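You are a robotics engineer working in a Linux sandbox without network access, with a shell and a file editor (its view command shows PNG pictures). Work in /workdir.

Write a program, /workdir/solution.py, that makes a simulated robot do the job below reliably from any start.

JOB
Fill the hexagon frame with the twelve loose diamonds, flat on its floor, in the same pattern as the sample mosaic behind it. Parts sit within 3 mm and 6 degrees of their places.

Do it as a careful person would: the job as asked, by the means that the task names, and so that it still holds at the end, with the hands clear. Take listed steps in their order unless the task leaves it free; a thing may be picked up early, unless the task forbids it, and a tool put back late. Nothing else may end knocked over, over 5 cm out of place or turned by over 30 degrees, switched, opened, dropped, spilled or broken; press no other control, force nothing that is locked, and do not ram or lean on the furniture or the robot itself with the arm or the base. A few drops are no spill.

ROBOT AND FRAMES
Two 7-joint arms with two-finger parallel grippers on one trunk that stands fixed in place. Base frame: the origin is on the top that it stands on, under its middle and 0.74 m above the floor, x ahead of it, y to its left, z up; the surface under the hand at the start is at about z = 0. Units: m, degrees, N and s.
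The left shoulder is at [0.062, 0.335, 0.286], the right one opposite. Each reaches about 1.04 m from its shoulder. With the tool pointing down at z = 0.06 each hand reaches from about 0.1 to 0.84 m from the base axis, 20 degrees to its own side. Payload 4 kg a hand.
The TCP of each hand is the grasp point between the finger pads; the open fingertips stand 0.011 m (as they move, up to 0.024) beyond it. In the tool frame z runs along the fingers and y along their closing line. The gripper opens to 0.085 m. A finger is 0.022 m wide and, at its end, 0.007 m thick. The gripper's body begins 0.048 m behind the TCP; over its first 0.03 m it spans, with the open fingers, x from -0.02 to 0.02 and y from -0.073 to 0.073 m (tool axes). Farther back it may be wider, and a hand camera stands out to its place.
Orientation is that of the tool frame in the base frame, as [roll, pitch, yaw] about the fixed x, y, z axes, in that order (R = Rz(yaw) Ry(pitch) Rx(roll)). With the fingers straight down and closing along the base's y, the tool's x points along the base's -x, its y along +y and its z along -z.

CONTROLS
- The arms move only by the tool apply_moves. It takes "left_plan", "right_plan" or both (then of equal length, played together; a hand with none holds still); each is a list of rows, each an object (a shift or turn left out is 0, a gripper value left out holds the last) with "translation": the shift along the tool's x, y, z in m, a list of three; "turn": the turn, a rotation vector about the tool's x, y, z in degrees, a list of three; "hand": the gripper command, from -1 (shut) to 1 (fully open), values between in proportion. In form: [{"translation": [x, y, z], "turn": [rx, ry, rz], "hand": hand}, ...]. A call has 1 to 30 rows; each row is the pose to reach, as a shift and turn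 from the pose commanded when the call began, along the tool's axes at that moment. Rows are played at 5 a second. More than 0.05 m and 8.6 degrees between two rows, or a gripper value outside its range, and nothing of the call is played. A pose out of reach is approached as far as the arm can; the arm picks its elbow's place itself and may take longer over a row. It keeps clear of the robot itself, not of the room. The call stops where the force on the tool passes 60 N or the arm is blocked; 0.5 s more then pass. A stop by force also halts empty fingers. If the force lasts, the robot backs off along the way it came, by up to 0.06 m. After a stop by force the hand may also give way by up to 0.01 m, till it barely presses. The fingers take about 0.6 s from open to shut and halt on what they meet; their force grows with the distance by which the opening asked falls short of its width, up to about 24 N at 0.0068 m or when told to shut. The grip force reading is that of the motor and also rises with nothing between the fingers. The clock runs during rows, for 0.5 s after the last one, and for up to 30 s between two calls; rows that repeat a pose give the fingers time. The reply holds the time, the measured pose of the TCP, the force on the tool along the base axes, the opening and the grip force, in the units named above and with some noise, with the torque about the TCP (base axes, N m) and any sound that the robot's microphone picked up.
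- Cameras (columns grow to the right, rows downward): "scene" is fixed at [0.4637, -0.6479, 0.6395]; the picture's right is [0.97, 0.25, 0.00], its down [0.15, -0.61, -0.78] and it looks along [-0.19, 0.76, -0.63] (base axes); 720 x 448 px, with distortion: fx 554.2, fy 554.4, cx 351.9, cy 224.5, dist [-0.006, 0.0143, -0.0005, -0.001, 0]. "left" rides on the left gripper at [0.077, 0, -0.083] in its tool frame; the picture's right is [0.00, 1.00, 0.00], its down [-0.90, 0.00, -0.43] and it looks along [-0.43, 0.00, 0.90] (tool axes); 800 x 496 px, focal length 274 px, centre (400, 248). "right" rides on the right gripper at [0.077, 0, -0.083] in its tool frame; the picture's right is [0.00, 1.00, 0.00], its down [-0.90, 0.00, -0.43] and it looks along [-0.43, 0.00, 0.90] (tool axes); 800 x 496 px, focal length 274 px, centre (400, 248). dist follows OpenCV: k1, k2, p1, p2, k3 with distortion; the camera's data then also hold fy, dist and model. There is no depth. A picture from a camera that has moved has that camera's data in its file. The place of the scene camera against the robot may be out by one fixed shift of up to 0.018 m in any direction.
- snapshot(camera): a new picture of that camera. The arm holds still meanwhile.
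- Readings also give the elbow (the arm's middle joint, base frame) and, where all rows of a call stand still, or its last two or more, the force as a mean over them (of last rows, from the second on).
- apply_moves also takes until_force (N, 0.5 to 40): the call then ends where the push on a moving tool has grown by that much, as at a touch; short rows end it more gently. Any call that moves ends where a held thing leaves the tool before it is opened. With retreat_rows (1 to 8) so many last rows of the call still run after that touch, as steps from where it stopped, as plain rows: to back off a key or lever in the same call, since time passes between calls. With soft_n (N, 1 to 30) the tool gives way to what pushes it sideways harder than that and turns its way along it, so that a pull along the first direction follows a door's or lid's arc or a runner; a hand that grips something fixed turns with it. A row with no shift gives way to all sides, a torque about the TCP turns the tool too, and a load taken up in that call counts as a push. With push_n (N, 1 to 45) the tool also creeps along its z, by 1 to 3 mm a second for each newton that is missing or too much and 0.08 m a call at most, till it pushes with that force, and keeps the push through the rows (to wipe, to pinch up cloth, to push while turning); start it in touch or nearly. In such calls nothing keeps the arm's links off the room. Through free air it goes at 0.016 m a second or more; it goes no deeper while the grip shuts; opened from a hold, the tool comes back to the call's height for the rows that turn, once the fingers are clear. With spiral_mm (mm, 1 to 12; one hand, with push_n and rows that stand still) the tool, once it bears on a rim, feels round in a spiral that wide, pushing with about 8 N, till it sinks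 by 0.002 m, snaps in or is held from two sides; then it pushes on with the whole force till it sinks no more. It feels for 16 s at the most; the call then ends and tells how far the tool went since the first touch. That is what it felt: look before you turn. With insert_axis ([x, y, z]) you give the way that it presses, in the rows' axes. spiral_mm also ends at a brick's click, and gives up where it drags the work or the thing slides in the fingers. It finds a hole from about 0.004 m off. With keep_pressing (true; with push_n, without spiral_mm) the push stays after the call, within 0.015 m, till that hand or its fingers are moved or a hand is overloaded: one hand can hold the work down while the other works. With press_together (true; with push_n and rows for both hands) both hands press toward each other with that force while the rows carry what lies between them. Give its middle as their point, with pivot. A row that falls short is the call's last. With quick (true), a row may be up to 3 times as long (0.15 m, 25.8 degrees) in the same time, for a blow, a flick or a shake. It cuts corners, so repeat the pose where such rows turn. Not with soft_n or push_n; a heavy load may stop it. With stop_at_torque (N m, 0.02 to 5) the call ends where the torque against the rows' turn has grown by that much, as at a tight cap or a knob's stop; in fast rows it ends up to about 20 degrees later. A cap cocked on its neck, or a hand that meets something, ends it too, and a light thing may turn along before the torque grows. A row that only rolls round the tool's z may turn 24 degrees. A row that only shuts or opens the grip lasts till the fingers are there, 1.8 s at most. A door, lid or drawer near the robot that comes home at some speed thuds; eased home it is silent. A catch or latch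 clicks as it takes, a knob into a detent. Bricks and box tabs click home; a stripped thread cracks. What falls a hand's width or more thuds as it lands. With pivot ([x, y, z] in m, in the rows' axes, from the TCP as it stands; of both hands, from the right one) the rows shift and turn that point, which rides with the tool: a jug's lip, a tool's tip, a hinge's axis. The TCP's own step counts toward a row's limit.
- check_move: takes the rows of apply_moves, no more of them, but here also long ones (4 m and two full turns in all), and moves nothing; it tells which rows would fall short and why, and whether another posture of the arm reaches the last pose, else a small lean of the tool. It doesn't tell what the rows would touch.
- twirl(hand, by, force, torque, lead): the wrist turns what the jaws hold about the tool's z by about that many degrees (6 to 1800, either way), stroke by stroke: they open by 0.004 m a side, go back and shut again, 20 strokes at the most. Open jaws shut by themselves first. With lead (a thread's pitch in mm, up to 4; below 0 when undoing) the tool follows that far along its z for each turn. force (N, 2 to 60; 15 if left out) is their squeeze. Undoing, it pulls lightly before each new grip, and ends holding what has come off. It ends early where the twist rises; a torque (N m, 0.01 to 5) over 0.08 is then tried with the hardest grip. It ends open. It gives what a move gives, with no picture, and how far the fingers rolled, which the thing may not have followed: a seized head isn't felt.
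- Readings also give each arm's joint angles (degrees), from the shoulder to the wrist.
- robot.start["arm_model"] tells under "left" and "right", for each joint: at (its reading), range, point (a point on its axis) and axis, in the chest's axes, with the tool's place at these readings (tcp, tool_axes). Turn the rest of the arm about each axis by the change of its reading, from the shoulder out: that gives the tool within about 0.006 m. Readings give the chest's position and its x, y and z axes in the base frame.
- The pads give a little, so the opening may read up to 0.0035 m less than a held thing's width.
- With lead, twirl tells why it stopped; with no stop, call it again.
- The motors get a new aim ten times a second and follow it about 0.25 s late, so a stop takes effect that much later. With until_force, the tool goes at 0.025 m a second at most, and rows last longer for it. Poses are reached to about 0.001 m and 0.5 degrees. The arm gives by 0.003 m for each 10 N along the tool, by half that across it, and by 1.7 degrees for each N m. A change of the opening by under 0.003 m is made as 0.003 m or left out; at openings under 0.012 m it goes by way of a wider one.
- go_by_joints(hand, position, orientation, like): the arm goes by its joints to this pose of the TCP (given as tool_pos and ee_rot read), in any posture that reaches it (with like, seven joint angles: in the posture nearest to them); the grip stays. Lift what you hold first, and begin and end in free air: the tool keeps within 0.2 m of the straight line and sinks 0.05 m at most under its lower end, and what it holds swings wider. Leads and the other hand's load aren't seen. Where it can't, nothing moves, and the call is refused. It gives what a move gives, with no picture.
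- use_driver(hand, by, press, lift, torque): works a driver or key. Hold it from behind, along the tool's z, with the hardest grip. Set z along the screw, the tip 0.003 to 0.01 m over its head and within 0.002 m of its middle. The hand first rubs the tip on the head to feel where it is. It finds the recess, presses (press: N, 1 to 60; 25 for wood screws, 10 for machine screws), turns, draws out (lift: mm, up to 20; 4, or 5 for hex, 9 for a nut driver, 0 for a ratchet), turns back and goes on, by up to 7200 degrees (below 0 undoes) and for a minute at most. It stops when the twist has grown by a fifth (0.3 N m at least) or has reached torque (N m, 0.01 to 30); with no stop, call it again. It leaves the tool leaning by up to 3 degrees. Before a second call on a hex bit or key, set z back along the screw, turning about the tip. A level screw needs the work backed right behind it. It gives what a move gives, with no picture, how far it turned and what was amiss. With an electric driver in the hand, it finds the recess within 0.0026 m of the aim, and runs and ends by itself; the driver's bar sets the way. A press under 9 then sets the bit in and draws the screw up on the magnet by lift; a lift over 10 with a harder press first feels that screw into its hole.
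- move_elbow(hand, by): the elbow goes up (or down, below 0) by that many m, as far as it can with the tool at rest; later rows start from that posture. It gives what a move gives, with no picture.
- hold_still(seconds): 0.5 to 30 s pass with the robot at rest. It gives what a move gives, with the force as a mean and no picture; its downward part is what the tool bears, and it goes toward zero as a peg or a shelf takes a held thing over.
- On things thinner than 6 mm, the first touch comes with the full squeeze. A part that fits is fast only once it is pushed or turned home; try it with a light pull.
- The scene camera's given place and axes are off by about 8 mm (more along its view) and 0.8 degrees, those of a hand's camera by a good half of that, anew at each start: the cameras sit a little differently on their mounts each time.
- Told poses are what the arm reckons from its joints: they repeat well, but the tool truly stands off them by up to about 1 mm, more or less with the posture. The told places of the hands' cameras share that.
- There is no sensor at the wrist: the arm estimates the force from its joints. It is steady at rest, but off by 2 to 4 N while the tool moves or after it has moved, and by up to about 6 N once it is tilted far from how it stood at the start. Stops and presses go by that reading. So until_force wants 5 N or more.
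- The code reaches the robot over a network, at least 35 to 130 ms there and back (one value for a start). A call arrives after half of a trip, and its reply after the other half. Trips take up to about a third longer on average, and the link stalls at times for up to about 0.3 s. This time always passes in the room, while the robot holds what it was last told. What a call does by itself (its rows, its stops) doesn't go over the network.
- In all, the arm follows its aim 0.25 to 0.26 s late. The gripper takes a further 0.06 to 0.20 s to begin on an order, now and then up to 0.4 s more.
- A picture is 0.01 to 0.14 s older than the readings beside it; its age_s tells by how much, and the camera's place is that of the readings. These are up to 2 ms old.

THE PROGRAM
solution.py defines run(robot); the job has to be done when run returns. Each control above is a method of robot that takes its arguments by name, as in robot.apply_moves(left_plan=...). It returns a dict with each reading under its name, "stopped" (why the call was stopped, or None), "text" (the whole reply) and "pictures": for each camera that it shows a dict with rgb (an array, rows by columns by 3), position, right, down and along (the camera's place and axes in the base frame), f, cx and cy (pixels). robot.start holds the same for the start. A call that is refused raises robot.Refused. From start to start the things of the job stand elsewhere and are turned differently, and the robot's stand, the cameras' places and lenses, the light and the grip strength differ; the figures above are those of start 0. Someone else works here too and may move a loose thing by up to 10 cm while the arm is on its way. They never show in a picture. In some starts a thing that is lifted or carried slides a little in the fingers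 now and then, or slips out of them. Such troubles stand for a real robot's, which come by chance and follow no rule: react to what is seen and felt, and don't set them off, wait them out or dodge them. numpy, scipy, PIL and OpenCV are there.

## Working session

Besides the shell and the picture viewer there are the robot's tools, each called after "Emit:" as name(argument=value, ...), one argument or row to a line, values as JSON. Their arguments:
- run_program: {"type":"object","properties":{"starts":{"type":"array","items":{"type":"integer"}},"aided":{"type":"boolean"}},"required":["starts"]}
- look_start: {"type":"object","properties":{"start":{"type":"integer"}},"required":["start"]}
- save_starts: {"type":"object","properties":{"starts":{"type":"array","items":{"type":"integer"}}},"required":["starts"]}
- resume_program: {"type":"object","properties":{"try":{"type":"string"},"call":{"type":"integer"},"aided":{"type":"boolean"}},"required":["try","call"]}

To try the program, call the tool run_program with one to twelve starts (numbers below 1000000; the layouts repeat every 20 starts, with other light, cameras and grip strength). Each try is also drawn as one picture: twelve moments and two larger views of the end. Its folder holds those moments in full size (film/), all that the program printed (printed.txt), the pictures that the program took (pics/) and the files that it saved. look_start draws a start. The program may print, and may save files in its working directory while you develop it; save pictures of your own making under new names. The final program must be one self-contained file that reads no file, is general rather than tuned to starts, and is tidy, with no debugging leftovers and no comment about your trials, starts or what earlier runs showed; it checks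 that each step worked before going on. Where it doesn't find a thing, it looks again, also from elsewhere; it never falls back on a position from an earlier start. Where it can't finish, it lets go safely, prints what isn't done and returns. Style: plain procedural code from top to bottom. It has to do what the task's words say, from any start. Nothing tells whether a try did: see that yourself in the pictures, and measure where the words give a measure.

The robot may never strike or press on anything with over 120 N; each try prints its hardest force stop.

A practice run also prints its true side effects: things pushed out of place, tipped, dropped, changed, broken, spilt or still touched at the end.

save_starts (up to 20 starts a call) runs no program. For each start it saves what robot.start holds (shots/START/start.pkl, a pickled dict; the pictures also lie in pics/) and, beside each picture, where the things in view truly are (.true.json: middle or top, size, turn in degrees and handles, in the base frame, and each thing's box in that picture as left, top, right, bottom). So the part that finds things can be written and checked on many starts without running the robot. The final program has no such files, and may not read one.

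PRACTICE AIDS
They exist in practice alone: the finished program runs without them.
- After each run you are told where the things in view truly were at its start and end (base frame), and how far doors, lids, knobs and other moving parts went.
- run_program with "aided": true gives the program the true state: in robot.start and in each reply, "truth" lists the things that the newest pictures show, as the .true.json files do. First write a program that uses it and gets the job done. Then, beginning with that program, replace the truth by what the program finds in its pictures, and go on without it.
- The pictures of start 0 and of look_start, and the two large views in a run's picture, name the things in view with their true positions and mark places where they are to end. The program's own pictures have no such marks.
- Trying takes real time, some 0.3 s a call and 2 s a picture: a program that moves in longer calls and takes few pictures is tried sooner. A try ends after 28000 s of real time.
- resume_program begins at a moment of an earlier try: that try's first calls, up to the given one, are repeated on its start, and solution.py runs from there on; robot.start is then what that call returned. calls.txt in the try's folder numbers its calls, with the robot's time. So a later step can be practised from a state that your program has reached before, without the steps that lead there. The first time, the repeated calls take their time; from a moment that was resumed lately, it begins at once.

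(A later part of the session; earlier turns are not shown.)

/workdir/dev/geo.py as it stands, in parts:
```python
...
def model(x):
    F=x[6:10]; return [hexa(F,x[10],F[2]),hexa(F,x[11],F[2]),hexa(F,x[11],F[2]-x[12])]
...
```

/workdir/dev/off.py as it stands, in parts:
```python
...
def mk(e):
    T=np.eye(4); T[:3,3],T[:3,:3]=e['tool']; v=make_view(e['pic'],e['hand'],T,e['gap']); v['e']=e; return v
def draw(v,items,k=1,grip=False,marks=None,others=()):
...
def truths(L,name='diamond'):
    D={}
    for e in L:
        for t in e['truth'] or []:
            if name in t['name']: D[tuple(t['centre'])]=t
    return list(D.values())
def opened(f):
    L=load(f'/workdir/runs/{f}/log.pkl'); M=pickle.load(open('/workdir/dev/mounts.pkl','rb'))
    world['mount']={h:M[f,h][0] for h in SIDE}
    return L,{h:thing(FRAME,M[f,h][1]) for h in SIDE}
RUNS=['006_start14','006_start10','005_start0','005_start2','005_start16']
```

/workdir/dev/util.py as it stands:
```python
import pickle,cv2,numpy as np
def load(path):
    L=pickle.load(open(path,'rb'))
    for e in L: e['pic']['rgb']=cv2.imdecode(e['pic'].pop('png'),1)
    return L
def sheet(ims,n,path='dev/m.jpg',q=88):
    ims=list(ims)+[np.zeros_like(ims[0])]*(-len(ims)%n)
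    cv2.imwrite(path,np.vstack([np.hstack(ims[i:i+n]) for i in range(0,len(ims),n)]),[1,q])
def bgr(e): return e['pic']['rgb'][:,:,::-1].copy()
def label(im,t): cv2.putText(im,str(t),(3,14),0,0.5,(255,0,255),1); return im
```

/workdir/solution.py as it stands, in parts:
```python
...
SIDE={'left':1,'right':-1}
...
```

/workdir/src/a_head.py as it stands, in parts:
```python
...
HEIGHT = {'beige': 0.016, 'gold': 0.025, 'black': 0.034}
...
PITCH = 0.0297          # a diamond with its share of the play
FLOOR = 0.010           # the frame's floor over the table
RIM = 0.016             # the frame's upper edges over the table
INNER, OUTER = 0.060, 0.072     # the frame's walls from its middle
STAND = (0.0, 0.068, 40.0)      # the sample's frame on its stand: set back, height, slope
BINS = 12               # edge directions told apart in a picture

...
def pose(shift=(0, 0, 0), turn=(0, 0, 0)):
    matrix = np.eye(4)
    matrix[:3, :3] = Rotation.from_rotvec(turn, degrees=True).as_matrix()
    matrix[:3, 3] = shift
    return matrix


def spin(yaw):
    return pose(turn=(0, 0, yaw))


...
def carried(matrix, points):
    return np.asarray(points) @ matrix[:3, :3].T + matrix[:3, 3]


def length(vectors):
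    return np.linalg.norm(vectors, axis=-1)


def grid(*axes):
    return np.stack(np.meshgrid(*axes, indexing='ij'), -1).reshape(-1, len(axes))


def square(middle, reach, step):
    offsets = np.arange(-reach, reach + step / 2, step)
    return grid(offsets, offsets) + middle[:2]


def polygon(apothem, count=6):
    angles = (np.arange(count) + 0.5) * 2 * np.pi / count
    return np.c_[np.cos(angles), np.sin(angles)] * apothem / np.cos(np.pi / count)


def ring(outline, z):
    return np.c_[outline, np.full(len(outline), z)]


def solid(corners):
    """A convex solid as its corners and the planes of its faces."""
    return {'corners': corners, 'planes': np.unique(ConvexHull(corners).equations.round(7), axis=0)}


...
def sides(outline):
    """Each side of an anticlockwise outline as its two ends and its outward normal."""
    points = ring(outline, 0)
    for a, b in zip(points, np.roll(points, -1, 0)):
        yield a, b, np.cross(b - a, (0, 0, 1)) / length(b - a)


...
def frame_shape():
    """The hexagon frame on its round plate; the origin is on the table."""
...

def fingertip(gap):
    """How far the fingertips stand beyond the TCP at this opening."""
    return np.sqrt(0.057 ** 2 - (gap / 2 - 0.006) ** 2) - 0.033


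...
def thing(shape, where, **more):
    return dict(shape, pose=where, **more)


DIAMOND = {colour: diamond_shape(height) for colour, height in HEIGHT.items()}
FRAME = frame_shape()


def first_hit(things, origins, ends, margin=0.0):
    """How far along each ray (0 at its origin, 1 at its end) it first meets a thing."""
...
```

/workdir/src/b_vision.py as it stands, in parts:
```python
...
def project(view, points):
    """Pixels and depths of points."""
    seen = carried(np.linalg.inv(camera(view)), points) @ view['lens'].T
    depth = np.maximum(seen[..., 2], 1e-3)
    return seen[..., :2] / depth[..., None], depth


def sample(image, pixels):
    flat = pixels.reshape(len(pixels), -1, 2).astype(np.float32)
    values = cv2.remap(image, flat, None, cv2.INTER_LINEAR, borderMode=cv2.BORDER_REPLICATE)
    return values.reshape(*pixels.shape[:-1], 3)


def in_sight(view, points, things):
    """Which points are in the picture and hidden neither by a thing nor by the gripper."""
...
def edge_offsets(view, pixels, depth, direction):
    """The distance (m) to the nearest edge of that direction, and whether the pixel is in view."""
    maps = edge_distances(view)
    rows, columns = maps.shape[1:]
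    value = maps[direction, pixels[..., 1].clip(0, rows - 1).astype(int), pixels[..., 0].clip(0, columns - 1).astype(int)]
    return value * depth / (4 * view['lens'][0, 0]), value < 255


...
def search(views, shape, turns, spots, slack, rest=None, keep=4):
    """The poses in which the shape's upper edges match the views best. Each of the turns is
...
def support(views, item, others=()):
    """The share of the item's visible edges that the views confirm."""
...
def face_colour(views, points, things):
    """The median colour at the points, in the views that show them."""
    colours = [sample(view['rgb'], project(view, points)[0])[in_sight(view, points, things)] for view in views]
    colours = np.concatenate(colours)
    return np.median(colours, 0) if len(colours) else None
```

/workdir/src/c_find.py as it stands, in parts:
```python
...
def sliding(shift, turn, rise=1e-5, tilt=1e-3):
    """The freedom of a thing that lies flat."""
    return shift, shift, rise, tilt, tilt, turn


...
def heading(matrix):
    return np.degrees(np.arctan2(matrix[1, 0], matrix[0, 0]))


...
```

View /workdir/dev/m.jpg

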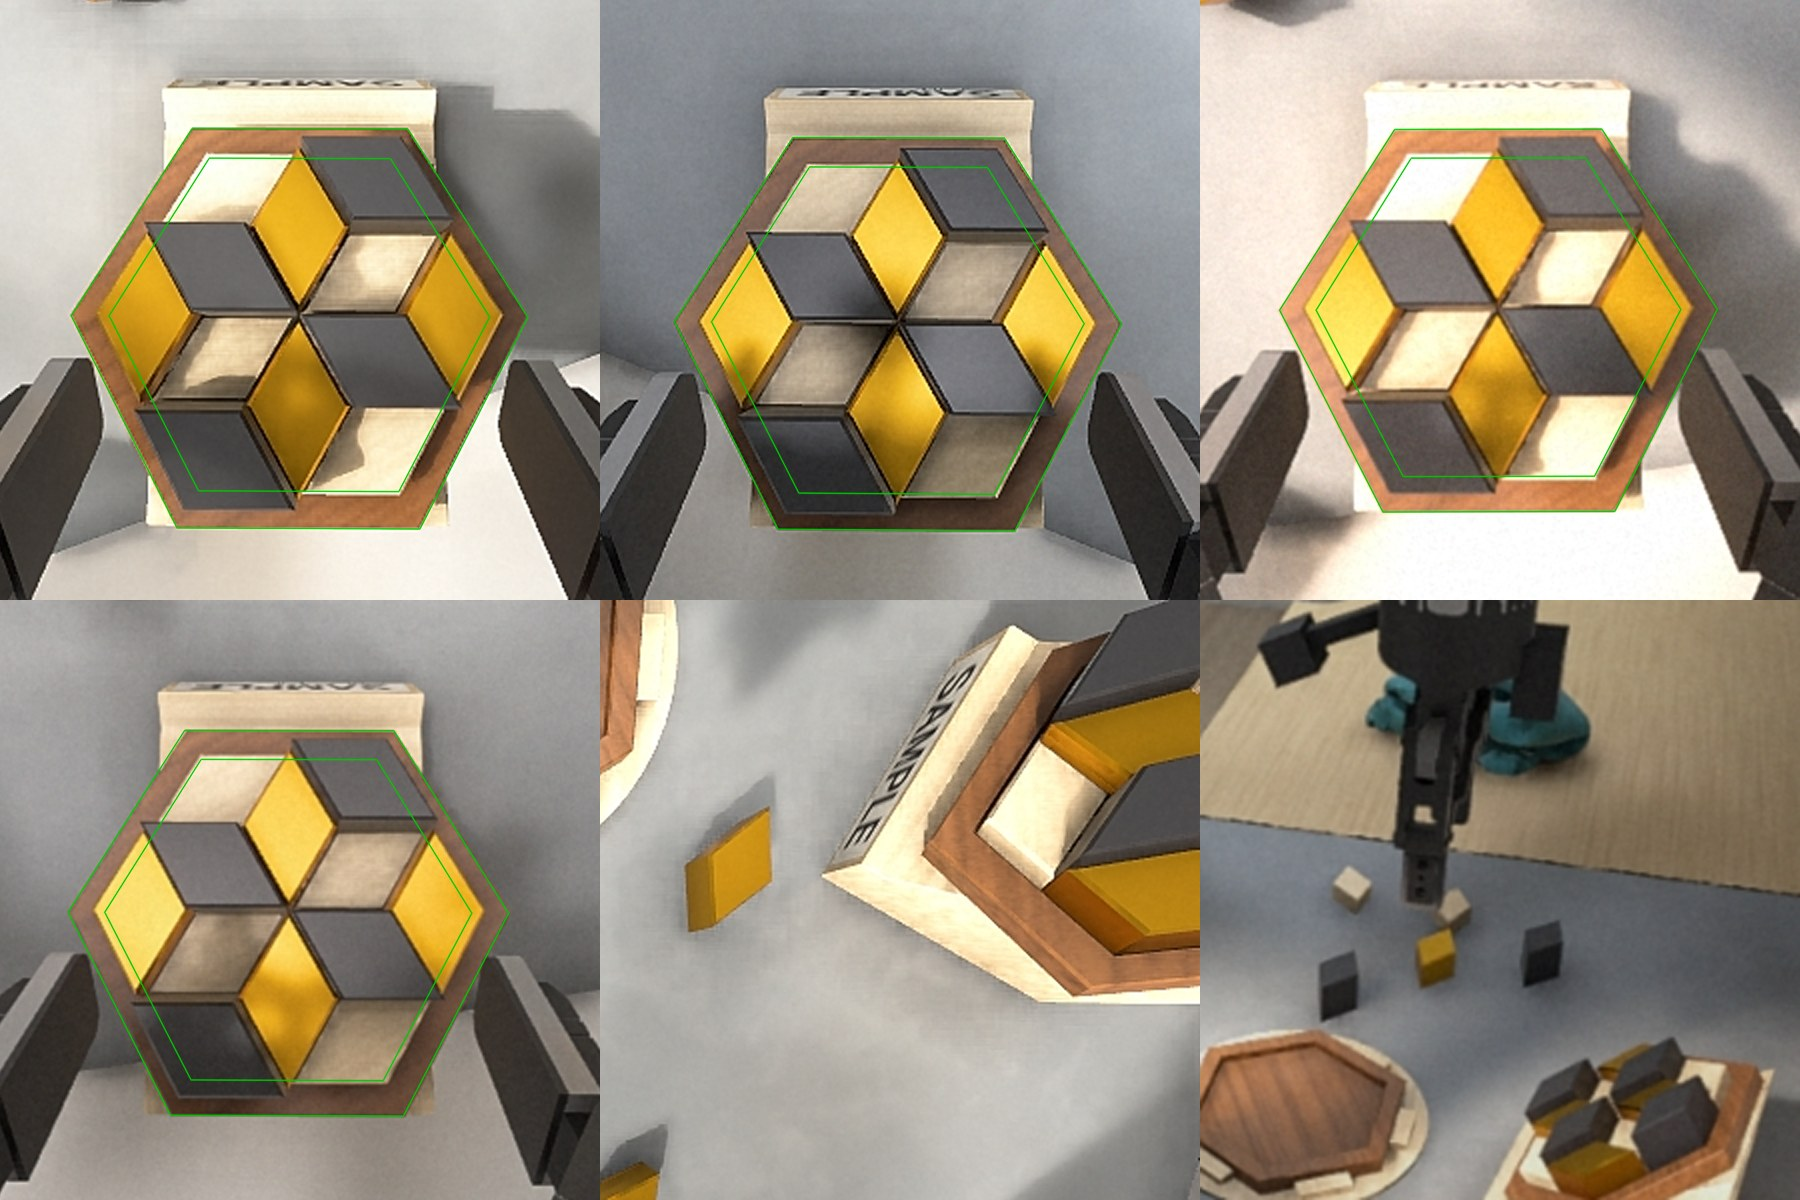

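```bash
cd /workdir; python3 - <<'E'
import re
s=open('src/a_head.py').read()
s=s.replace("STAND = (0.0, 0.068, 40.0)      # the sample's frame on its stand: set back, height, slope\n","SLOPE, RAISED = 35, 0.0677      # how the sample's frame leans and how high it rests on its stand\n")
s=s.replace('''def fingertip(gap):''','''def sample_shape():
    """The sample on its stand, in the axes of its leaning frame."""
    foot = carried(np.linalg.inv(LEAN), grid([-0.082, 0.06], [-0.058, 0.058], [0, 0.024]))
    bulk = np.r_[foot, ring(polygon(OUTER), 0.004), ring(polygon(OUTER), RIM), ring(polygon(INNER), 0.044)]
    return {'solids': [], 'bulk': [solid(bulk)], 'lines': FRAME['lines'][::2],
            'edges': FRAME['edges'].reshape(6, -1, 5, 3)[:, :6].reshape(-1, 5, 3)}


def fingertip(gap):''')
s=s.replace("FRAME = frame_shape()\n","FRAME = frame_shape()\nLEAN = pose((0, 0, RAISED), (0, -SLOPE, 0))\nSAMPLE = sample_shape()\n")
open('src/a_head.py','w').write(s)
E
cat >> src/c_find.py <<'E'
def find_sample(views, frame):
    """The sample behind the frame, or None."""
    x, y = frame['pose'][:2, 3]
    spots = grid(np.arange(x + 0.08, x + 0.42, 0.005), np.arange(y - 0.35, y + 0.35, 0.005))
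    best, found = 0.5, None
    for _, where in search(views, SAMPLE, [spin(yaw) @ LEAN for yaw in range(-60, 61, 4)], spots, 0.005):
        trial = thing(SAMPLE, where)
        fit(views, [trial], [(trial, where, (0.005, 0.005, 0.002, 2, 1, 3))], (0.005, 0.003, 0.002))
        share = support(views, trial)
        if share > best:
            best, found = share, trial
    return found


def tilings(cells, colours):
    """All ways to pair the triangular cells into diamonds of one colour each."""
    if not colours:
        yield []
        return
    first = min(colours)
    for other in colours:
        if other != first and colours[other] == colours[first] and length(cells[other] - cells[first]) < PITCH * 0.7:
            for rest in tilings(cells, {k: colours[k] for k in colours if k not in (first, other)}):
                yield [(first, other)] + rest


def read_pattern(view, model):
    """The sample's diamonds as colour and pose in its frame, or None if they are not clear."""
    knots = grid(range(-3, 3), range(-3, 3)) @ np.array([(0, 2), (3 ** 0.5, 1)]) / 3 ** 0.5
    cells = np.r_[knots + (1 / 3, 3 ** -0.5), knots + (2 / 3, 2 * 3 ** -0.5)] * PITCH
    cells = cells[(cells @ polygon(1)[:, ::-1].T).max(1) < 2.2 * PITCH]
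    patches = [carried(model['pose'], ring(square(cell, 0.003, 0.001), FLOOR + HEIGHT['gold'])) for cell in cells]
    shades = [face_colour([view], patch, []) for patch in patches]
    if any(shade is None for shade in shades):
        return None
    red, green, blue = np.array(shades).T + 1
    by_yellow = np.argsort(blue / (red + green))
    by_light = by_yellow[8:][np.argsort((2 * red - blue)[by_yellow[8:]])]
    colours = dict(zip([*by_yellow[:8], *by_light], ['gold'] * 8 + ['black'] * 8 + ['beige'] * 8))
    best, pattern = 0.4, None
    for pairs in tilings(cells, colours):
        trial = []
        for a, b in pairs:
            run = cells[b] - cells[a]
            trial.append((colours[a], pose((*(cells[a] + cells[b]) / 2, FLOOR + HEIGHT[colours[a]] / 2),
                                           (0, 0, np.degrees(np.arctan2(run[1], run[0]))))))
        pieces = [thing(DIAMOND[colour], model['pose'] @ where) for colour, where in trial]
        share = np.mean([support([view], piece, pieces) for piece in pieces])
        if share > best:
            best, pattern = share, trial
    return pattern


UPRIGHT = [spin(yaw) for yaw in np.arange(0, 180, 7.5)]


def busy_spots(views, spots, height):
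    """The spots that have edges near them in most of the views that show them."""
    votes = np.zeros(len(spots))
    for view in views:
        offset, shown = edge_offsets(view, *project(view, ring(spots, height)), BINS)
        votes += shown * np.where(offset < 0.018, 1, -1)
    return spots[votes > 0]


def standing_diamonds(views, colours, spots, others):
    """Diamonds of these colours that stand on the table at some of the spots, the clearest first."""
    spots = spots[first_hit(others, ring(spots, 0.3), ring(spots, 0.001)) > 1]
    trials = []
    for colour in colours:
        height = HEIGHT[colour]
        for match, where in search(views, DIAMOND[colour], UPRIGHT, busy_spots(views, spots, height), 0.0045,
                                   lambda turn: height / 2, keep=14):
            piece = thing(DIAMOND[colour], where, colour=colour, match=match)
            fit(views, [piece], [(piece, where, sliding(0.004, 8))], (0.004, 0.002, 0.0015), others)
            piece['share'] = support(views, piece, others)
            trials.append(piece)
    return sorted(trials, key=lambda piece: -piece['share'])


E
cat > dev/t.py <<'E'
exec(open('dev/off.py').read())
for f in RUNS:
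    L,F=opened(f); V=[mk(e) for e in L if e['tag']=='survey']; t0=time.time()
    s=find_sample(V[:4],F['right']); t=truths(L,'sample')[0]; print(f,t['centre'],t['yaw']+90,s['pose'][:3,3],heading(s['pose']),support(V,s),time.time()-t0)
    for e in L:
        if e['tag']=='sample':
            v=mk(e); fit([v],[s],[(s,s['pose'],(.003,.003,.002,1,1,2))],(.003,.002)); p=read_pattern(v,s); print(p and sorted((c[:2],round(T[0,3]*1e3),round(T[1,3]*1e3),round(heading(T))%180) for c,T in p)[::3])
    t0=time.time(); D=standing_diamonds(V,HEIGHT,grid(np.arange(0,.66,.004),np.arange(-.45,.5,.004)),[F['right'],dict(s,solids=s['bulk'])]); print(time.time()-t0)
    T=truths([e for e in L if e['tag'] in('survey','calib')])
    for d in D[:17]:
        p=d['pose'][:3,3]; t=min(T,key=lambda t:length(t['centre'][:2]-p[:2])); H=HEIGHT[d['colour']]
        top=face_colour(V,carried(d['pose'],ring(square(np.zeros(2),.006,.003),H/2)),[]); 
        print('  ',d['colour'],p[:2],round(d['match'],2),round(d['share'],2),t['name'][:5],(p-t['centre'])*1e3,round((heading(d['pose'])-t['yaw']+90)%180-90,1),top)
E
python3 dev/t.py
```

```text
006_start14 [0.6, -0.028, 0.068] -27.0 [ 0.6  -0.04  0.07] -26.89446287132955 0.49759941418772985 1.2867052555084229
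None
None
None
5.674783229827881
   black [ 0.19 -0.06] 0.84 0.8 black [-0.02 -0.01  0.  ] 0.2 [113. 112. 111.]
   black [0.35 0.2 ] 0.85 0.78 black [0.97 0.81 0.  ] 0.7 [97. 95. 92.]
   black [ 0.26 -0.14] 0.91 0.78 black [0.1  0.45 0.  ] -0.4 [132.5 123.  118. ]
   gold [ 0.46 -0.05] 0.86 0.76 gold  [ 1.2  -0.29 -0.5 ] 1.0 [205. 146.  21.]
   gold [0.44 0.21] 0.88 0.74 gold  [ 2.2   0.71 -0.5 ] -0.9 [206. 150.  26.]
   black [0.43 0.3 ] 0.84 0.74 black [1.51 0.83 0.  ] -0.0 [77. 75. 72.]
   gold [ 0.34 -0.09] 0.91 0.72 gold  [ 1.17  0.17 -0.5 ] 0.4 [253. 201.  76.]
   gold [ 0.42 -0.22] 0.85 0.69 gold  [ 0.07 -1.38 -0.5 ] 0.7 [179. 126.  18.]
   beige [ 0.34 -0.22] 0.9 0.69 beige [-0.08 -1.41 -0.  ] 0.1 [254.  252.  229.5]
   beige [0.11 0.08] 0.83 0.67 beige [ 1.41 -0.25 -0.  ] 0.7 [245. 228. 196.]
   beige [0.28 0.19] 0.87 0.67 beige [1.49 0.52 0.  ] 1.2 [253. 250. 241.]
   gold [ 0.19 -0.06] 0.72 0.63 black [-0.54 -0.49 -4.5 ] 0.4 [114. 112. 111.]
   gold [ 0.26 -0.14] 0.77 0.59 black [-0.02 -0.77 -4.5 ] -1.2 [132. 123. 118.]
   beige [0.19 0.29] 0.84 0.57 beige [ 1.65 -0.46  0.  ] 2.2 [240. 222. 190.]
   gold [0.44 0.31] 0.68 0.51 black [ 5.41  9.52 -4.5 ] 0.2 [77. 75. 72.]
   beige [ 0.34 -0.21] 0.58 0.48 beige [0.96 4.5  0.  ] -2.2 [254. 251. 229.]
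   gold [0.35 0.21] 0.73 0.48 black [ 2.08  4.29 -4.5 ] 0.8 [97. 96. 93.]
006_start10 [0.548, -0.024, 0.068] 29.0 [ 0.56 -0.02  0.07] 29.319366460255708 0.7120388265711494 1.3377056121826172
[('be', -45, -26, 120), ('be', 45, 26, 120), ('bl', 15, 26, 60), ('go', 0, -51, 0)]
[('be', -45, -26, 120), ('be', 45, 26, 120), ('bl', 15, 26, 60), ('go', 0, -51, 0)]
[('be', -45, -26, 120), ('be', 45, 26, 120), ('bl', 15, 26, 60), ('go', 0, -51, 0)]
4.951373338699341
   black [ 0.15 -0.13] 0.83 0.73 black [ 0.02 -1.64  0.  ] 0.1 [129. 132. 138.]
   black [ 0.13 -0.03] 0.84 0.7 black [-0.43 -1.51 -0.  ] 0.2 [105. 110. 117.]
   beige [ 0.17 -0.22] 0.82 0.68 beige [ 0.93 -1.1   0.  ] -0.0 [244. 244. 237.]
   gold [ 0.23 -0.15] 0.86 0.65 gold  [-0.21 -0.96 -0.5 ] -1.4 [244. 242. 182.]
   gold [ 0.33 -0.16] 0.85 0.64 gold  [ 1.26 -0.57 -0.5 ] -1.0 [235. 191.  50.]
   gold [0.43 0.15] 0.89 0.6 gold  [ 0.24  0.6  -0.5 ] -0.9 [230.  191.   45.5]
   gold [ 0.39 -0.26] 0.82 0.57 gold  [ 0.82  0.24 -0.5 ] 0.8 [166. 120.  21.]
   black [0.27 0.14] 0.89 0.56 black [0.61 0.29 0.  ] -1.3 [123. 127. 133.]
   beige [ 0.23 -0.15] 0.73 0.54 gold  [-0.83 -0.38 -5.  ] -1.1 [244.  242.5 167.5]
   black [0.38 0.23] 0.79 0.53 black [-2.05 -1.13  0.  ] -0.3 [101.  105.5 110. ]
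   beige [0.15 0.25] 0.76 0.49 beige [-2.35  2.88 -0.  ] -0.0 [241.  246.5 251. ]
   gold [ 0.15 -0.13] 0.65 0.48 black [-1.71 -2.79 -4.5 ] -0.8 [131. 133. 139.]
   beige [ 0.33 -0.16] 0.72 0.48 gold  [ 0.98 -2.44 -5.  ] -1.7 [236. 193.  52.]
   beige [0.29 0.26] 0.78 0.44 beige [ 0.84  0.18 -0.  ] 0.8 [236. 244. 243.]
   gold [0.27 0.14] 0.7 0.44 black [-0.76  2.95 -4.5 ] -0.8 [123. 127. 133.]
   beige [0.13 0.08] 0.81 0.44 beige [-0.38 -3.09 -0.  ] -0.3 [241. 250. 248.]
   beige [ 0.36 -0.45] 0.51 0.43 gold  [ -21.85 -185.35   -5.  ] -50.2 [132.  54.  41.]
005_start0 [0.503, -0.001, 0.068] -12.0 [ 0.51 -0.    0.07] -11.815931164405525 0.6703250110395961 1.2526345252990723
[('be', -45, -26, 120), ('be', 45, 26, 120), ('bl', 15, 26, 60), ('go', 0, -51, 0)]
[('be', -45, -26, 120), ('be', 45, 26, 120), ('bl', 15, 26, 60), ('go', 0, -51, 0)]
[('be', -45, -26, 120), ('be', 45, 26, 120), ('bl', 15, 26, 60), ('go', 0, -51, 0)]
5.836157321929932
   black [ 0.18 -0.23] 0.78 0.81 black [ 0.05 -0.32  0.  ] 0.6 [105.  101.5 100.5]
   beige [ 0.29 -0.21] 0.92 0.77 beige [ 0.47 -0.77 -0.  ] -0.8 [254. 254. 247.]
   gold [ 0.36 -0.09] 0.9 0.72 gold  [ 0.57 -0.08 -0.5 ] -0.2 [231.5 173.   32. ]
   black [ 0.12 -0.06] 0.79 0.72 black [ 0.02 -0.78  0.  ] -0.1 [117. 113. 113.]
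   beige [0.26 0.34] 0.86 0.71 beige [-0.11  0.01  0.  ] 1.8 [249.  235.  205.5]
   gold [ 0.37 -0.22] 0.89 0.71 gold  [ 1.04 -0.63 -0.5 ] 0.1 [186. 130.  23.]
   black [0.29 0.18] 0.82 0.7 black [ 0.66 -0.65  0.  ] -0.3 [105.5 104.  104. ]
   gold [ 0.26 -0.1 ] 0.87 0.69 gold  [ 0.12 -0.75 -0.5 ] -0.6 [252.  219.5  71. ]
   black [0.43 0.27] 0.84 0.68 black [0.6  0.32 0.  ] 1.0 [70. 69. 69.]
   beige [0.35 0.32] 0.91 0.66 beige [-0.17  0.57  0.  ] -0.8 [243. 220. 184.]
   beige [0.12 0.17] 0.87 0.64 beige [-0.04 -0.96 -0.  ] 2.1 [255. 255. 240.]
   gold [0.35 0.25] 0.86 0.64 gold  [ 0.3 -0.5 -0.5] -0.2 [231. 180.  36.]
   beige [ 0.36 -0.09] 0.75 0.59 gold  [ 1.28 -1.07 -5.  ] -0.6 [232. 173.  32.]
   gold [0.29 0.19] 0.63 0.57 black [ 0.58  2.02 -4.5 ] -2.3 [104. 103. 102.]
   gold [ 0.18 -0.23] 0.69 0.54 black [-1.11 -3.73 -4.5 ] 1.3 [103.5  99.   99. ]
   beige [ 0.37 -0.22] 0.7 0.53 gold  [ 1.89 -2.82 -5.  ] 0.1 [188. 131.  23.]
   gold [ 0.29 -0.21] 0.78 0.51 beige [0.94 3.69 4.5 ] -2.9 [254. 254. 248.]
005_start2 [0.553, -0.015, 0.068] -12.0 [ 0.56 -0.02  0.07] -12.205559904463382 0.5087691300637999 1.2731497287750244
[('be', -45, -26, 120), ('be', 45, 26, 120), ('bl', 15, 26, 60), ('go', 0, -51, 0)]
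[('be', -45, -26, 120), ('be', 45, 26, 120), ('bl', 15, 26, 60), ('go', 0, -51, 0)]
[('be', -45, -26, 120), ('be', 45, 26, 120), ('bl', 15, 26, 60), ('go', 0, -51, 0)]
5.5141026973724365
   black [ 0.22 -0.13] 0.77 0.66 black [-1.71 -0.87  0.  ] -0.8 [146. 142. 141.]
   black [0.29 0.14] 0.85 0.59 black [ 1.3  -0.46 -0.  ] -0.9 [140. 139. 138.]
   beige [0.17 0.13] 0.83 0.56 beige [2.15 3.18 0.  ] 1.1 [254. 254. 254.]
   black [ 0.12 -0.11] 0.74 0.54 black [-0.97 -0.92  0.  ] 0.6 [133. 129. 129.]
   beige [ 0.22 -0.13] 0.58 0.51 black [-1.62 -1.12 -9.  ] -1.2 [145. 142. 141.]
   black [ 0.23 -0.28] 0.71 0.49 gold  [-0.16  6.2   4.  ] -0.4 [188. 132.  21.]
   beige [ 0.21 -0.42] 0.53 0.48 gold  [ -16.01 -139.67   -5.  ] -22.7 [162. 131.  95.]
   gold [0.36 0.19] 0.81 0.47 gold  [ 3.32  2.4  -0.5 ] -0.0 [254. 224. 130.]
   beige [0.3  0.28] 0.79 0.46 beige [3.84 2.97 0.  ] -3.8 [254. 254. 253.]
   gold [ 0.41 -0.06] 0.86 0.45 gold  [ 1.08  0.05 -0.5 ] -2.8 [242. 188.  35.]
   gold [ 0.22 -0.14] 0.66 0.45 black [-0.81 -2.09 -4.5 ] 4.0 [145. 142. 140.]
   black [0.44 0.16] 0.73 0.45 black [4.1  1.22 0.  ] 0.5 [99. 96. 95.]
   gold [ 0.39 -0.17] 0.79 0.44 gold  [-1.31 -2.35 -0.5 ] -1.8 [238. 178.  33.]
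   gold [0.29 0.15] 0.72 0.42 black [ 1.48  3.21 -4.5 ] -3.5 [127. 129. 129.]
   beige [0.36 0.19] 0.79 0.42 gold  [ 5.45  6.74 -5.  ] 0.6 [254. 224. 131.]
   gold [ 0.11 -0.11] 0.69 0.41 black [-4.06 -1.   -4.5 ] -1.5 [133. 129. 129.]
   gold [ 0.23 -0.28] 0.79 0.41 gold  [-1.12  0.07 -0.5 ] -2.3 [188. 132.  21.]
005_start16 [0.522, 0.113, 0.068] -25.0 [0.53 0.11 0.07] -25.27953571911664 0.40495896381910723 1.1934237480163574
[('be', -45, -26, 120), ('be', 45, 26, 120), ('bl', 15, 26, 60), ('go', 0, -51, 0)]
[('be', -45, -26, 120), ('be', 45, 26, 120), ('bl', 15, 26, 60), ('go', 0, -51, 0)]
[('be', -45, -26, 120), ('be', 45, 26, 120), ('bl', 15, 26, 60), ('go', 0, -51, 0)]
5.546115875244141
   beige [0.27 0.35] 0.74 0.59 beige [-3.25 -0.91 -0.  ] -0.0 [230.5 232.  232.5]
   gold [ 0.3  -0.05] 0.89 0.56 gold  [ 0.56 -1.34 -0.5 ] 0.1 [238. 220. 125.]
   gold [ 0.19 -0.07] 0.85 0.54 gold  [ 0.41 -0.3  -0.5 ] 0.3 [244.5 231.  196. ]
   beige [0.14 0.17] 0.83 0.53 beige [-1.04 -1.45  0.  ] -1.6 [239. 241. 242.]
   black [0.38 0.31] 0.76 0.52 black [-2.34  0.08  0.  ] 1.5 [ 95. 100. 102.]
   gold [ 0.44 -0.11] 0.91 0.52 gold  [ 1.17 -0.39 -0.5 ] 1.0 [194. 147.  26.]
   beige [ 0.37 -0.1 ] 0.86 0.52 beige [ 1.64 -1.23  0.  ] -0.8 [239. 236. 212.]
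   black [0.28 0.24] 0.8 0.52 black [-2.02 -0.58  0.  ] 1.2 [127. 133. 136.]
   black [0.11 0.08] 0.73 0.51 black [-1.69 -2.59 -0.  ] -0.2 [131. 136. 139.]
   black [ 0.13 -0.03] 0.74 0.5 black [ 0.92  0.25 -0.  ] -0.7 [122. 128. 131.]
   beige [0.18 0.33] 0.75 0.5 beige [-2.03 -0.39 -0.  ] 2.7 [242.5 244.  244. ]
   gold [0.18 0.32] 0.78 0.49 beige [-0.26 -6.77  4.5 ] 4.1 [242.5 244.  244.5]
   gold [0.11 0.08] 0.65 0.49 black [-5.84 -2.99 -4.5 ] 0.0 [131. 136. 140.]
   gold [0.14 0.16] 0.71 0.46 beige [ 3.04 -4.25  4.5 ] 0.4 [239. 241. 242.]
   black [0.14 0.16] 0.66 0.43 beige [ 4.31 -4.62  9.  ] -0.2 [239. 242. 242.]
   beige [ 0.19 -0.07] 0.69 0.43 gold  [-0.02 -2.93 -5.  ] 1.3 [245. 232. 195.]
   beige [ 0.3  -0.05] 0.71 0.43 gold  [ 0.64 -1.39 -5.  ] 0.2 [238.  221.  125.5]
```

```bash
cd /workdir; cat > dev/t.py <<'E'
exec(open('dev/off.py').read())
L,F=opened('006_start14'); V=[mk(e) for e in L if e['tag']=='survey']
s=find_sample(V[:4],F['right']); v=mk(L[11]); fit([v],[s],[(s,s['pose'],(.003,.003,.002,1,1,2))],(.003,.002)); print(support([v],s))
knots = grid(range(-3, 3), range(-3, 3)) @ np.array([(0, 2), (3 ** 0.5, 1)]) / 3 ** 0.5
cells = np.r_[knots + (1 / 3, 3 ** -0.5), knots + (2 / 3, 2 * 3 ** -0.5)] * PITCH
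cells = cells[(cells @ polygon(1)[:, ::-1].T).max(1) < 2.2 * PITCH]
im=draw(v,[s],3)
for c in cells:
    P=carried(s['pose'], ring(square(c, 0.003, 0.001), FLOOR + HEIGHT['gold']))
    for p in project(v,P)[0]: cv2.circle(im,tuple((p*3).astype(int)),1,(0,0,255))
cv2.imwrite('dev/m.jpg',im[450:1250,800:1600])
# colour statistics
for f in RUNS:
    L,F=opened(f); T=truths([e for e in L if e['tag'] in('survey','calib')])
    for h in SIDE:
        V=[mk(e) for e in L if e['tag']=='survey' and e['hand']==h]; row={c:[] for c in HEIGHT}
        for t in T:
            c=t['name'].split()[0]; d=thing(DIAMOND[c],pose(t['centre'],(0,0,t['yaw']))); H=HEIGHT[c]
            pts=np.r_[ring(np.r_[DIAMOND[c]['outline']*.4,[[0,0]]],H/2),[(a+b)/2 for a,b,o in sides(DIAMOND[c]['outline'])]]; Y=[];Li=[]
            for v in V:
                P=carried(d['pose'],pts); col=sample(v['rgb'],project(v,P)[0])[in_sight(v,P,[d])].astype(float); ref=np.median(v['rgb'][:280:4,::4].reshape(-1,3),0)
                col=(col+1)/ref; Y+=list(1-col[:,2]/col[:,0]); Li+=list(col.mean(1))
            if Y: row[c].append(f'{np.percentile(Y,75):.2f}/{np.percentile(Li,50):.2f}')
        print(f,h,' | '.join(c+' '+' '.join(r) for c,r in row.items()))
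E
python3 dev/t.py
```

```text
0.4504422541608462
006_start14 right beige 0.18/1.27 0.10/1.31 0.02/1.32 0.21/1.26 | gold 0.68/0.99 0.89/0.65 0.87/0.63 0.90/0.54 | black 0.01/0.38 0.00/0.63 0.01/0.67 -0.01/0.41
006_start14 left beige 0.24/1.18 0.08/1.35 -0.00/1.37 0.17/1.33 | gold 0.88/0.76 0.88/0.69 0.87/0.72 0.87/0.71 | black -0.04/0.43 -0.00/0.58 -0.02/0.57 -0.03/0.56
006_start10 right beige 0.05/1.27 0.10/1.26 0.05/1.27 0.09/1.28 | gold 0.38/1.17 0.74/0.97 0.80/1.03 0.88/0.61 | black -0.02/0.59 -0.01/0.81 -0.02/0.69 -0.02/0.77
006_start10 left beige 0.15/1.38 0.22/1.37 0.12/1.58 0.09/1.40 | gold 0.85/0.80 0.86/0.71 0.86/0.77 0.87/0.56 | black -0.08/0.75 0.00/0.53 -0.00/0.67 -0.00/0.58
005_start0 right beige -0.02/1.38 0.04/1.39 0.19/1.15 0.18/1.22 | gold 0.66/0.97 0.84/0.78 0.83/0.68 0.88/0.56 | black -0.11/0.36 -0.08/0.61 -0.06/0.61 -0.07/0.52
005_start0 left beige 0.16/1.29 0.13/1.38 0.18/1.20 0.18/1.25 | gold 0.84/0.80 0.85/0.72 0.82/0.80 0.86/0.68 | black -0.11/0.37 0.00/0.58 -0.00/0.71 -0.05/0.62
005_start2 right beige 0.12/1.21 0.23/1.09 0.00/1.24 0.07/1.23 | gold 0.87/0.73 0.86/0.68 0.69/1.05 0.89/0.53 | black -0.02/0.57 -0.01/0.76 -0.00/0.75 -0.01/0.77
005_start2 left beige 0.03/1.10 0.27/0.99 0.00/1.34 0.03/1.10 | gold 0.85/0.83 0.85/0.82 0.48/0.95 0.82/0.69 | black 0.00/0.45 0.01/0.54 0.00/0.52 -0.00/0.67
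005_start16 right beige 0.06/1.21 0.12/1.37 0.25/1.17 0.24/0.84 | gold 0.19/1.19 0.38/1.31 0.80/0.88 0.87/0.71 | black 0.00/0.53 -0.02/0.69 -0.00/0.66 -0.03/0.57
005_start16 left beige 0.06/1.24 0.17/1.35 0.06/1.42 0.09/1.24 | gold 0.63/0.95 0.76/0.99 0.59/1.14 0.86/0.76 | black -0.02/0.63 0.01/0.70 0.00/0.79 -0.02/0.81
```

View /workdir/dev/m.jpg

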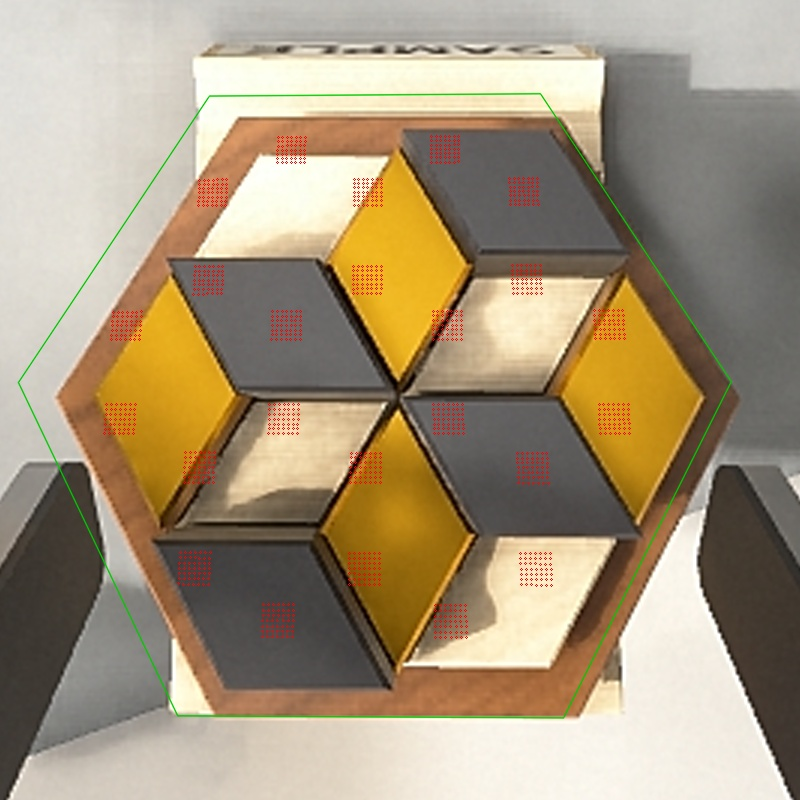

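```bash
cd /workdir; cat > dev/t.py <<'E'
import pickle,json,numpy as np
for s in range(20):
    S=pickle.load(open(f'shots/{s}/start.pkl','rb')); T={}
    for c in ['scene','right','left']:
        for t in json.load(open(f'shots/{s}/pics/000_{c}.true.json'))['things']: T[(t['name'],tuple(t['centre']))]=t
    D=np.array([t['centre'][:2] for t in T.values() if 'diamond' in t['name']])
    r=[np.hypot(*(D-p).T).min().round(3) for p in ([.062,.335],[.062,-.335],[0,0])]
    sm=[t for t in T.values() if 'sample' in t['name']][0]
    print(s,len(D),*r,np.hypot(*(D-sm['centre'][:2]).T).min().round(3),np.round(S['pictures']['scene']['position'],2),np.round(S['left_tool_pos'],2),np.round(S['right_tool_pos'],2),np.round(S['right_joint angles']).astype(int),max((t.get('foot_top_z',[0,t.get('top_z',0)])[1],t['name'][:8]) for t in T.values()))
print([j['range'] for j in S['arm_model']['left']['joints']] if 'joints' in S['arm_model']['left'] else S['arm_model']['left'])
E
python3 dev/t.py
```

```text
0 12 0.172 0.158 0.135 0.165 [ 0.46 -0.65  0.64] [0.49 0.47 0.27] [ 0.38 -0.    0.26] [ 44  23  -3  87   1  70 133] (0.137, 'sample m')
1 12 0.224 0.142 0.162 0.199 [ 0.36 -0.67  0.7 ] [0.54 0.41 0.28] [ 0.46 -0.05  0.25] [ 22  28 -20  83  10  71 137] (0.137, 'sample m')
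2 12 0.166 0.174 0.162 0.149 [ 0.36 -0.83  1.06] [0.48 0.52 0.34] [ 0.38 -0.01  0.34] [ 45  19   0  76   0  85 135] (0.137, 'sample m')
3 12 0.142 0.156 0.189 0.156 [ 0.29 -0.69  0.63] [0.5  0.35 0.25] [ 0.45 -0.11  0.29] [  8  23 -32  84  13  76 139] (0.137, 'sample m')
4 12 0.167 0.163 0.201 0.184 [ 0.41 -0.74  1.13] [0.45 0.3  0.35] [ 0.37 -0.04  0.33] [ 34  16 -11  84   3  80 135] (0.137, 'sample m')
5 12 0.163 0.215 0.147 0.165 [ 0.46 -0.61  0.75] [0.5  0.43 0.3 ] [0.38 0.   0.25] [ 46  23   0  88   0  68 134] (0.137, 'sample m')
6 12 0.119 0.225 0.124 0.18 [0.36 0.86 0.76] [0.5  0.55 0.27] [ 0.38 -0.    0.29] [ 44  21  -3  84   1  74 133] (0.137, 'sample m')
7 12 0.217 0.134 0.116 0.139 [0.27 0.64 0.74] [0.47 0.28 0.33] [ 0.45 -0.08  0.28] [ 12  25 -30  83  13  75 137] (0.137, 'sample m')
8 12 0.204 0.206 0.161 0.193 [ 0.52 -0.64  0.72] [0.44 0.32 0.24] [ 0.38 -0.02  0.28] [ 41  19  -4  87   1  73 135] (0.137, 'sample m')
9 12 0.176 0.207 0.161 0.157 [0.47 0.66 0.64] [0.41 0.2  0.3 ] [ 0.51 -0.18  0.24] [-10  33 -47  84  25  73 141] (0.137, 'sample m')
10 12 0.125 0.16 0.139 0.209 [ 0.33 -0.67  0.63] [0.42 0.35 0.33] [ 0.45 -0.08  0.3 ] [ 17  24 -23  79   9  79 140] (0.137, 'sample m')
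11 12 0.23 0.138 0.153 0.193 [ 0.51 -0.81  1.05] [0.39 0.25 0.31] [ 0.45 -0.08  0.31] [ 18  24 -23  78   9  80 140] (0.137, 'sample m')
12 12 0.173 0.209 0.157 0.144 [ 0.45 -0.64  0.69] [0.38 0.39 0.33] [0.38 0.01 0.32] [ 46  21  -1  78   0  80 133] (0.137, 'sample m')
13 12 0.169 0.203 0.193 0.159 [0.17 1.02 0.64] [0.52 0.59 0.24] [0.37 0.05 0.29] [ 52  26   1  76  -1  78 130] (0.137, 'sample m')
14 12 0.137 0.276 0.129 0.143 [ 0.54 -0.55  0.66] [0.45 0.44 0.34] [0.37 0.04 0.28] [ 50  25   0  79   0  76 131] (0.137, 'sample m')
15 12 0.102 0.26 0.206 0.157 [ 0.55 -0.46  0.8 ] [0.44 0.56 0.31] [0.45 0.09 0.29] [ 49  38   5  56  -3  86 135] (0.137, 'sample m')
16 12 0.121 0.297 0.13 0.199 [ 0.31 -0.56  0.69] [0.41 0.54 0.29] [0.38 0.   0.26] [ 46  23  -1  87   0  70 133] (0.137, 'sample m')
17 12 0.126 0.151 0.138 0.228 [ 0.34 -0.58  0.76] [0.52 0.46 0.24] [ 0.45 -0.09  0.26] [ 12  26 -29  85  13  72 137] (0.137, 'sample m')
18 12 0.151 0.254 0.166 0.159 [ 0.56 -0.51  0.69] [0.5  0.37 0.35] [ 0.38 -0.    0.3 ] [ 46  21   0  82   0  77 134] (0.137, 'sample m')
19 12 0.2 0.134 0.138 0.202 [ 0.56 -0.63  0.61] [0.52 0.26 0.26] [ 0.43 -0.15  0.33] [ -4  20 -43  84  13  82 142] (0.137, 'sample m')
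{'at': [-15.96, 28.71, -38.75, 83.78, 18.16, 73.8, 155.64], 'range': [[-175.0, 175.0], [-126.0, 126.0], [-175.0, 175.0], [2.0, 145.0], [-175.0, 175.0], [-117.0, 117.0], [-175.0, 175.0]], 'point': [[0.06, 0.33, -0.1283], [0.0585, 0.3352, 0.0], [0.1539, 0.3691, 0.1846], [0.2491, 0.3911, 0.371], [0.4294, 0.3027, 0.3151], [0.522, 0.2605, 0.2857], [0.5221, 0.26, 0.1183]], 'axis': [[0.0, 0.0, -1.0], [-0.275, 0.9614, 0.0], [0.4618, 0.1321, 0.8771], [0.3133, 0.9008, -0.3006], [0.8749, -0.3969, -0.2774], [0.4128, 0.9108, -0.0013], [0.0009, -0.0019, -1.0]], 'slides': [False, False, False, False, False, False, False], 'tcp': [0.5223, 0.2597, -0.0238], 'tool_axes': [[-1.0, 0.0003, -0.0009], [0.0003, 1.0, -0.0019], [0.0009, -0.0019, -1.0]]}
```

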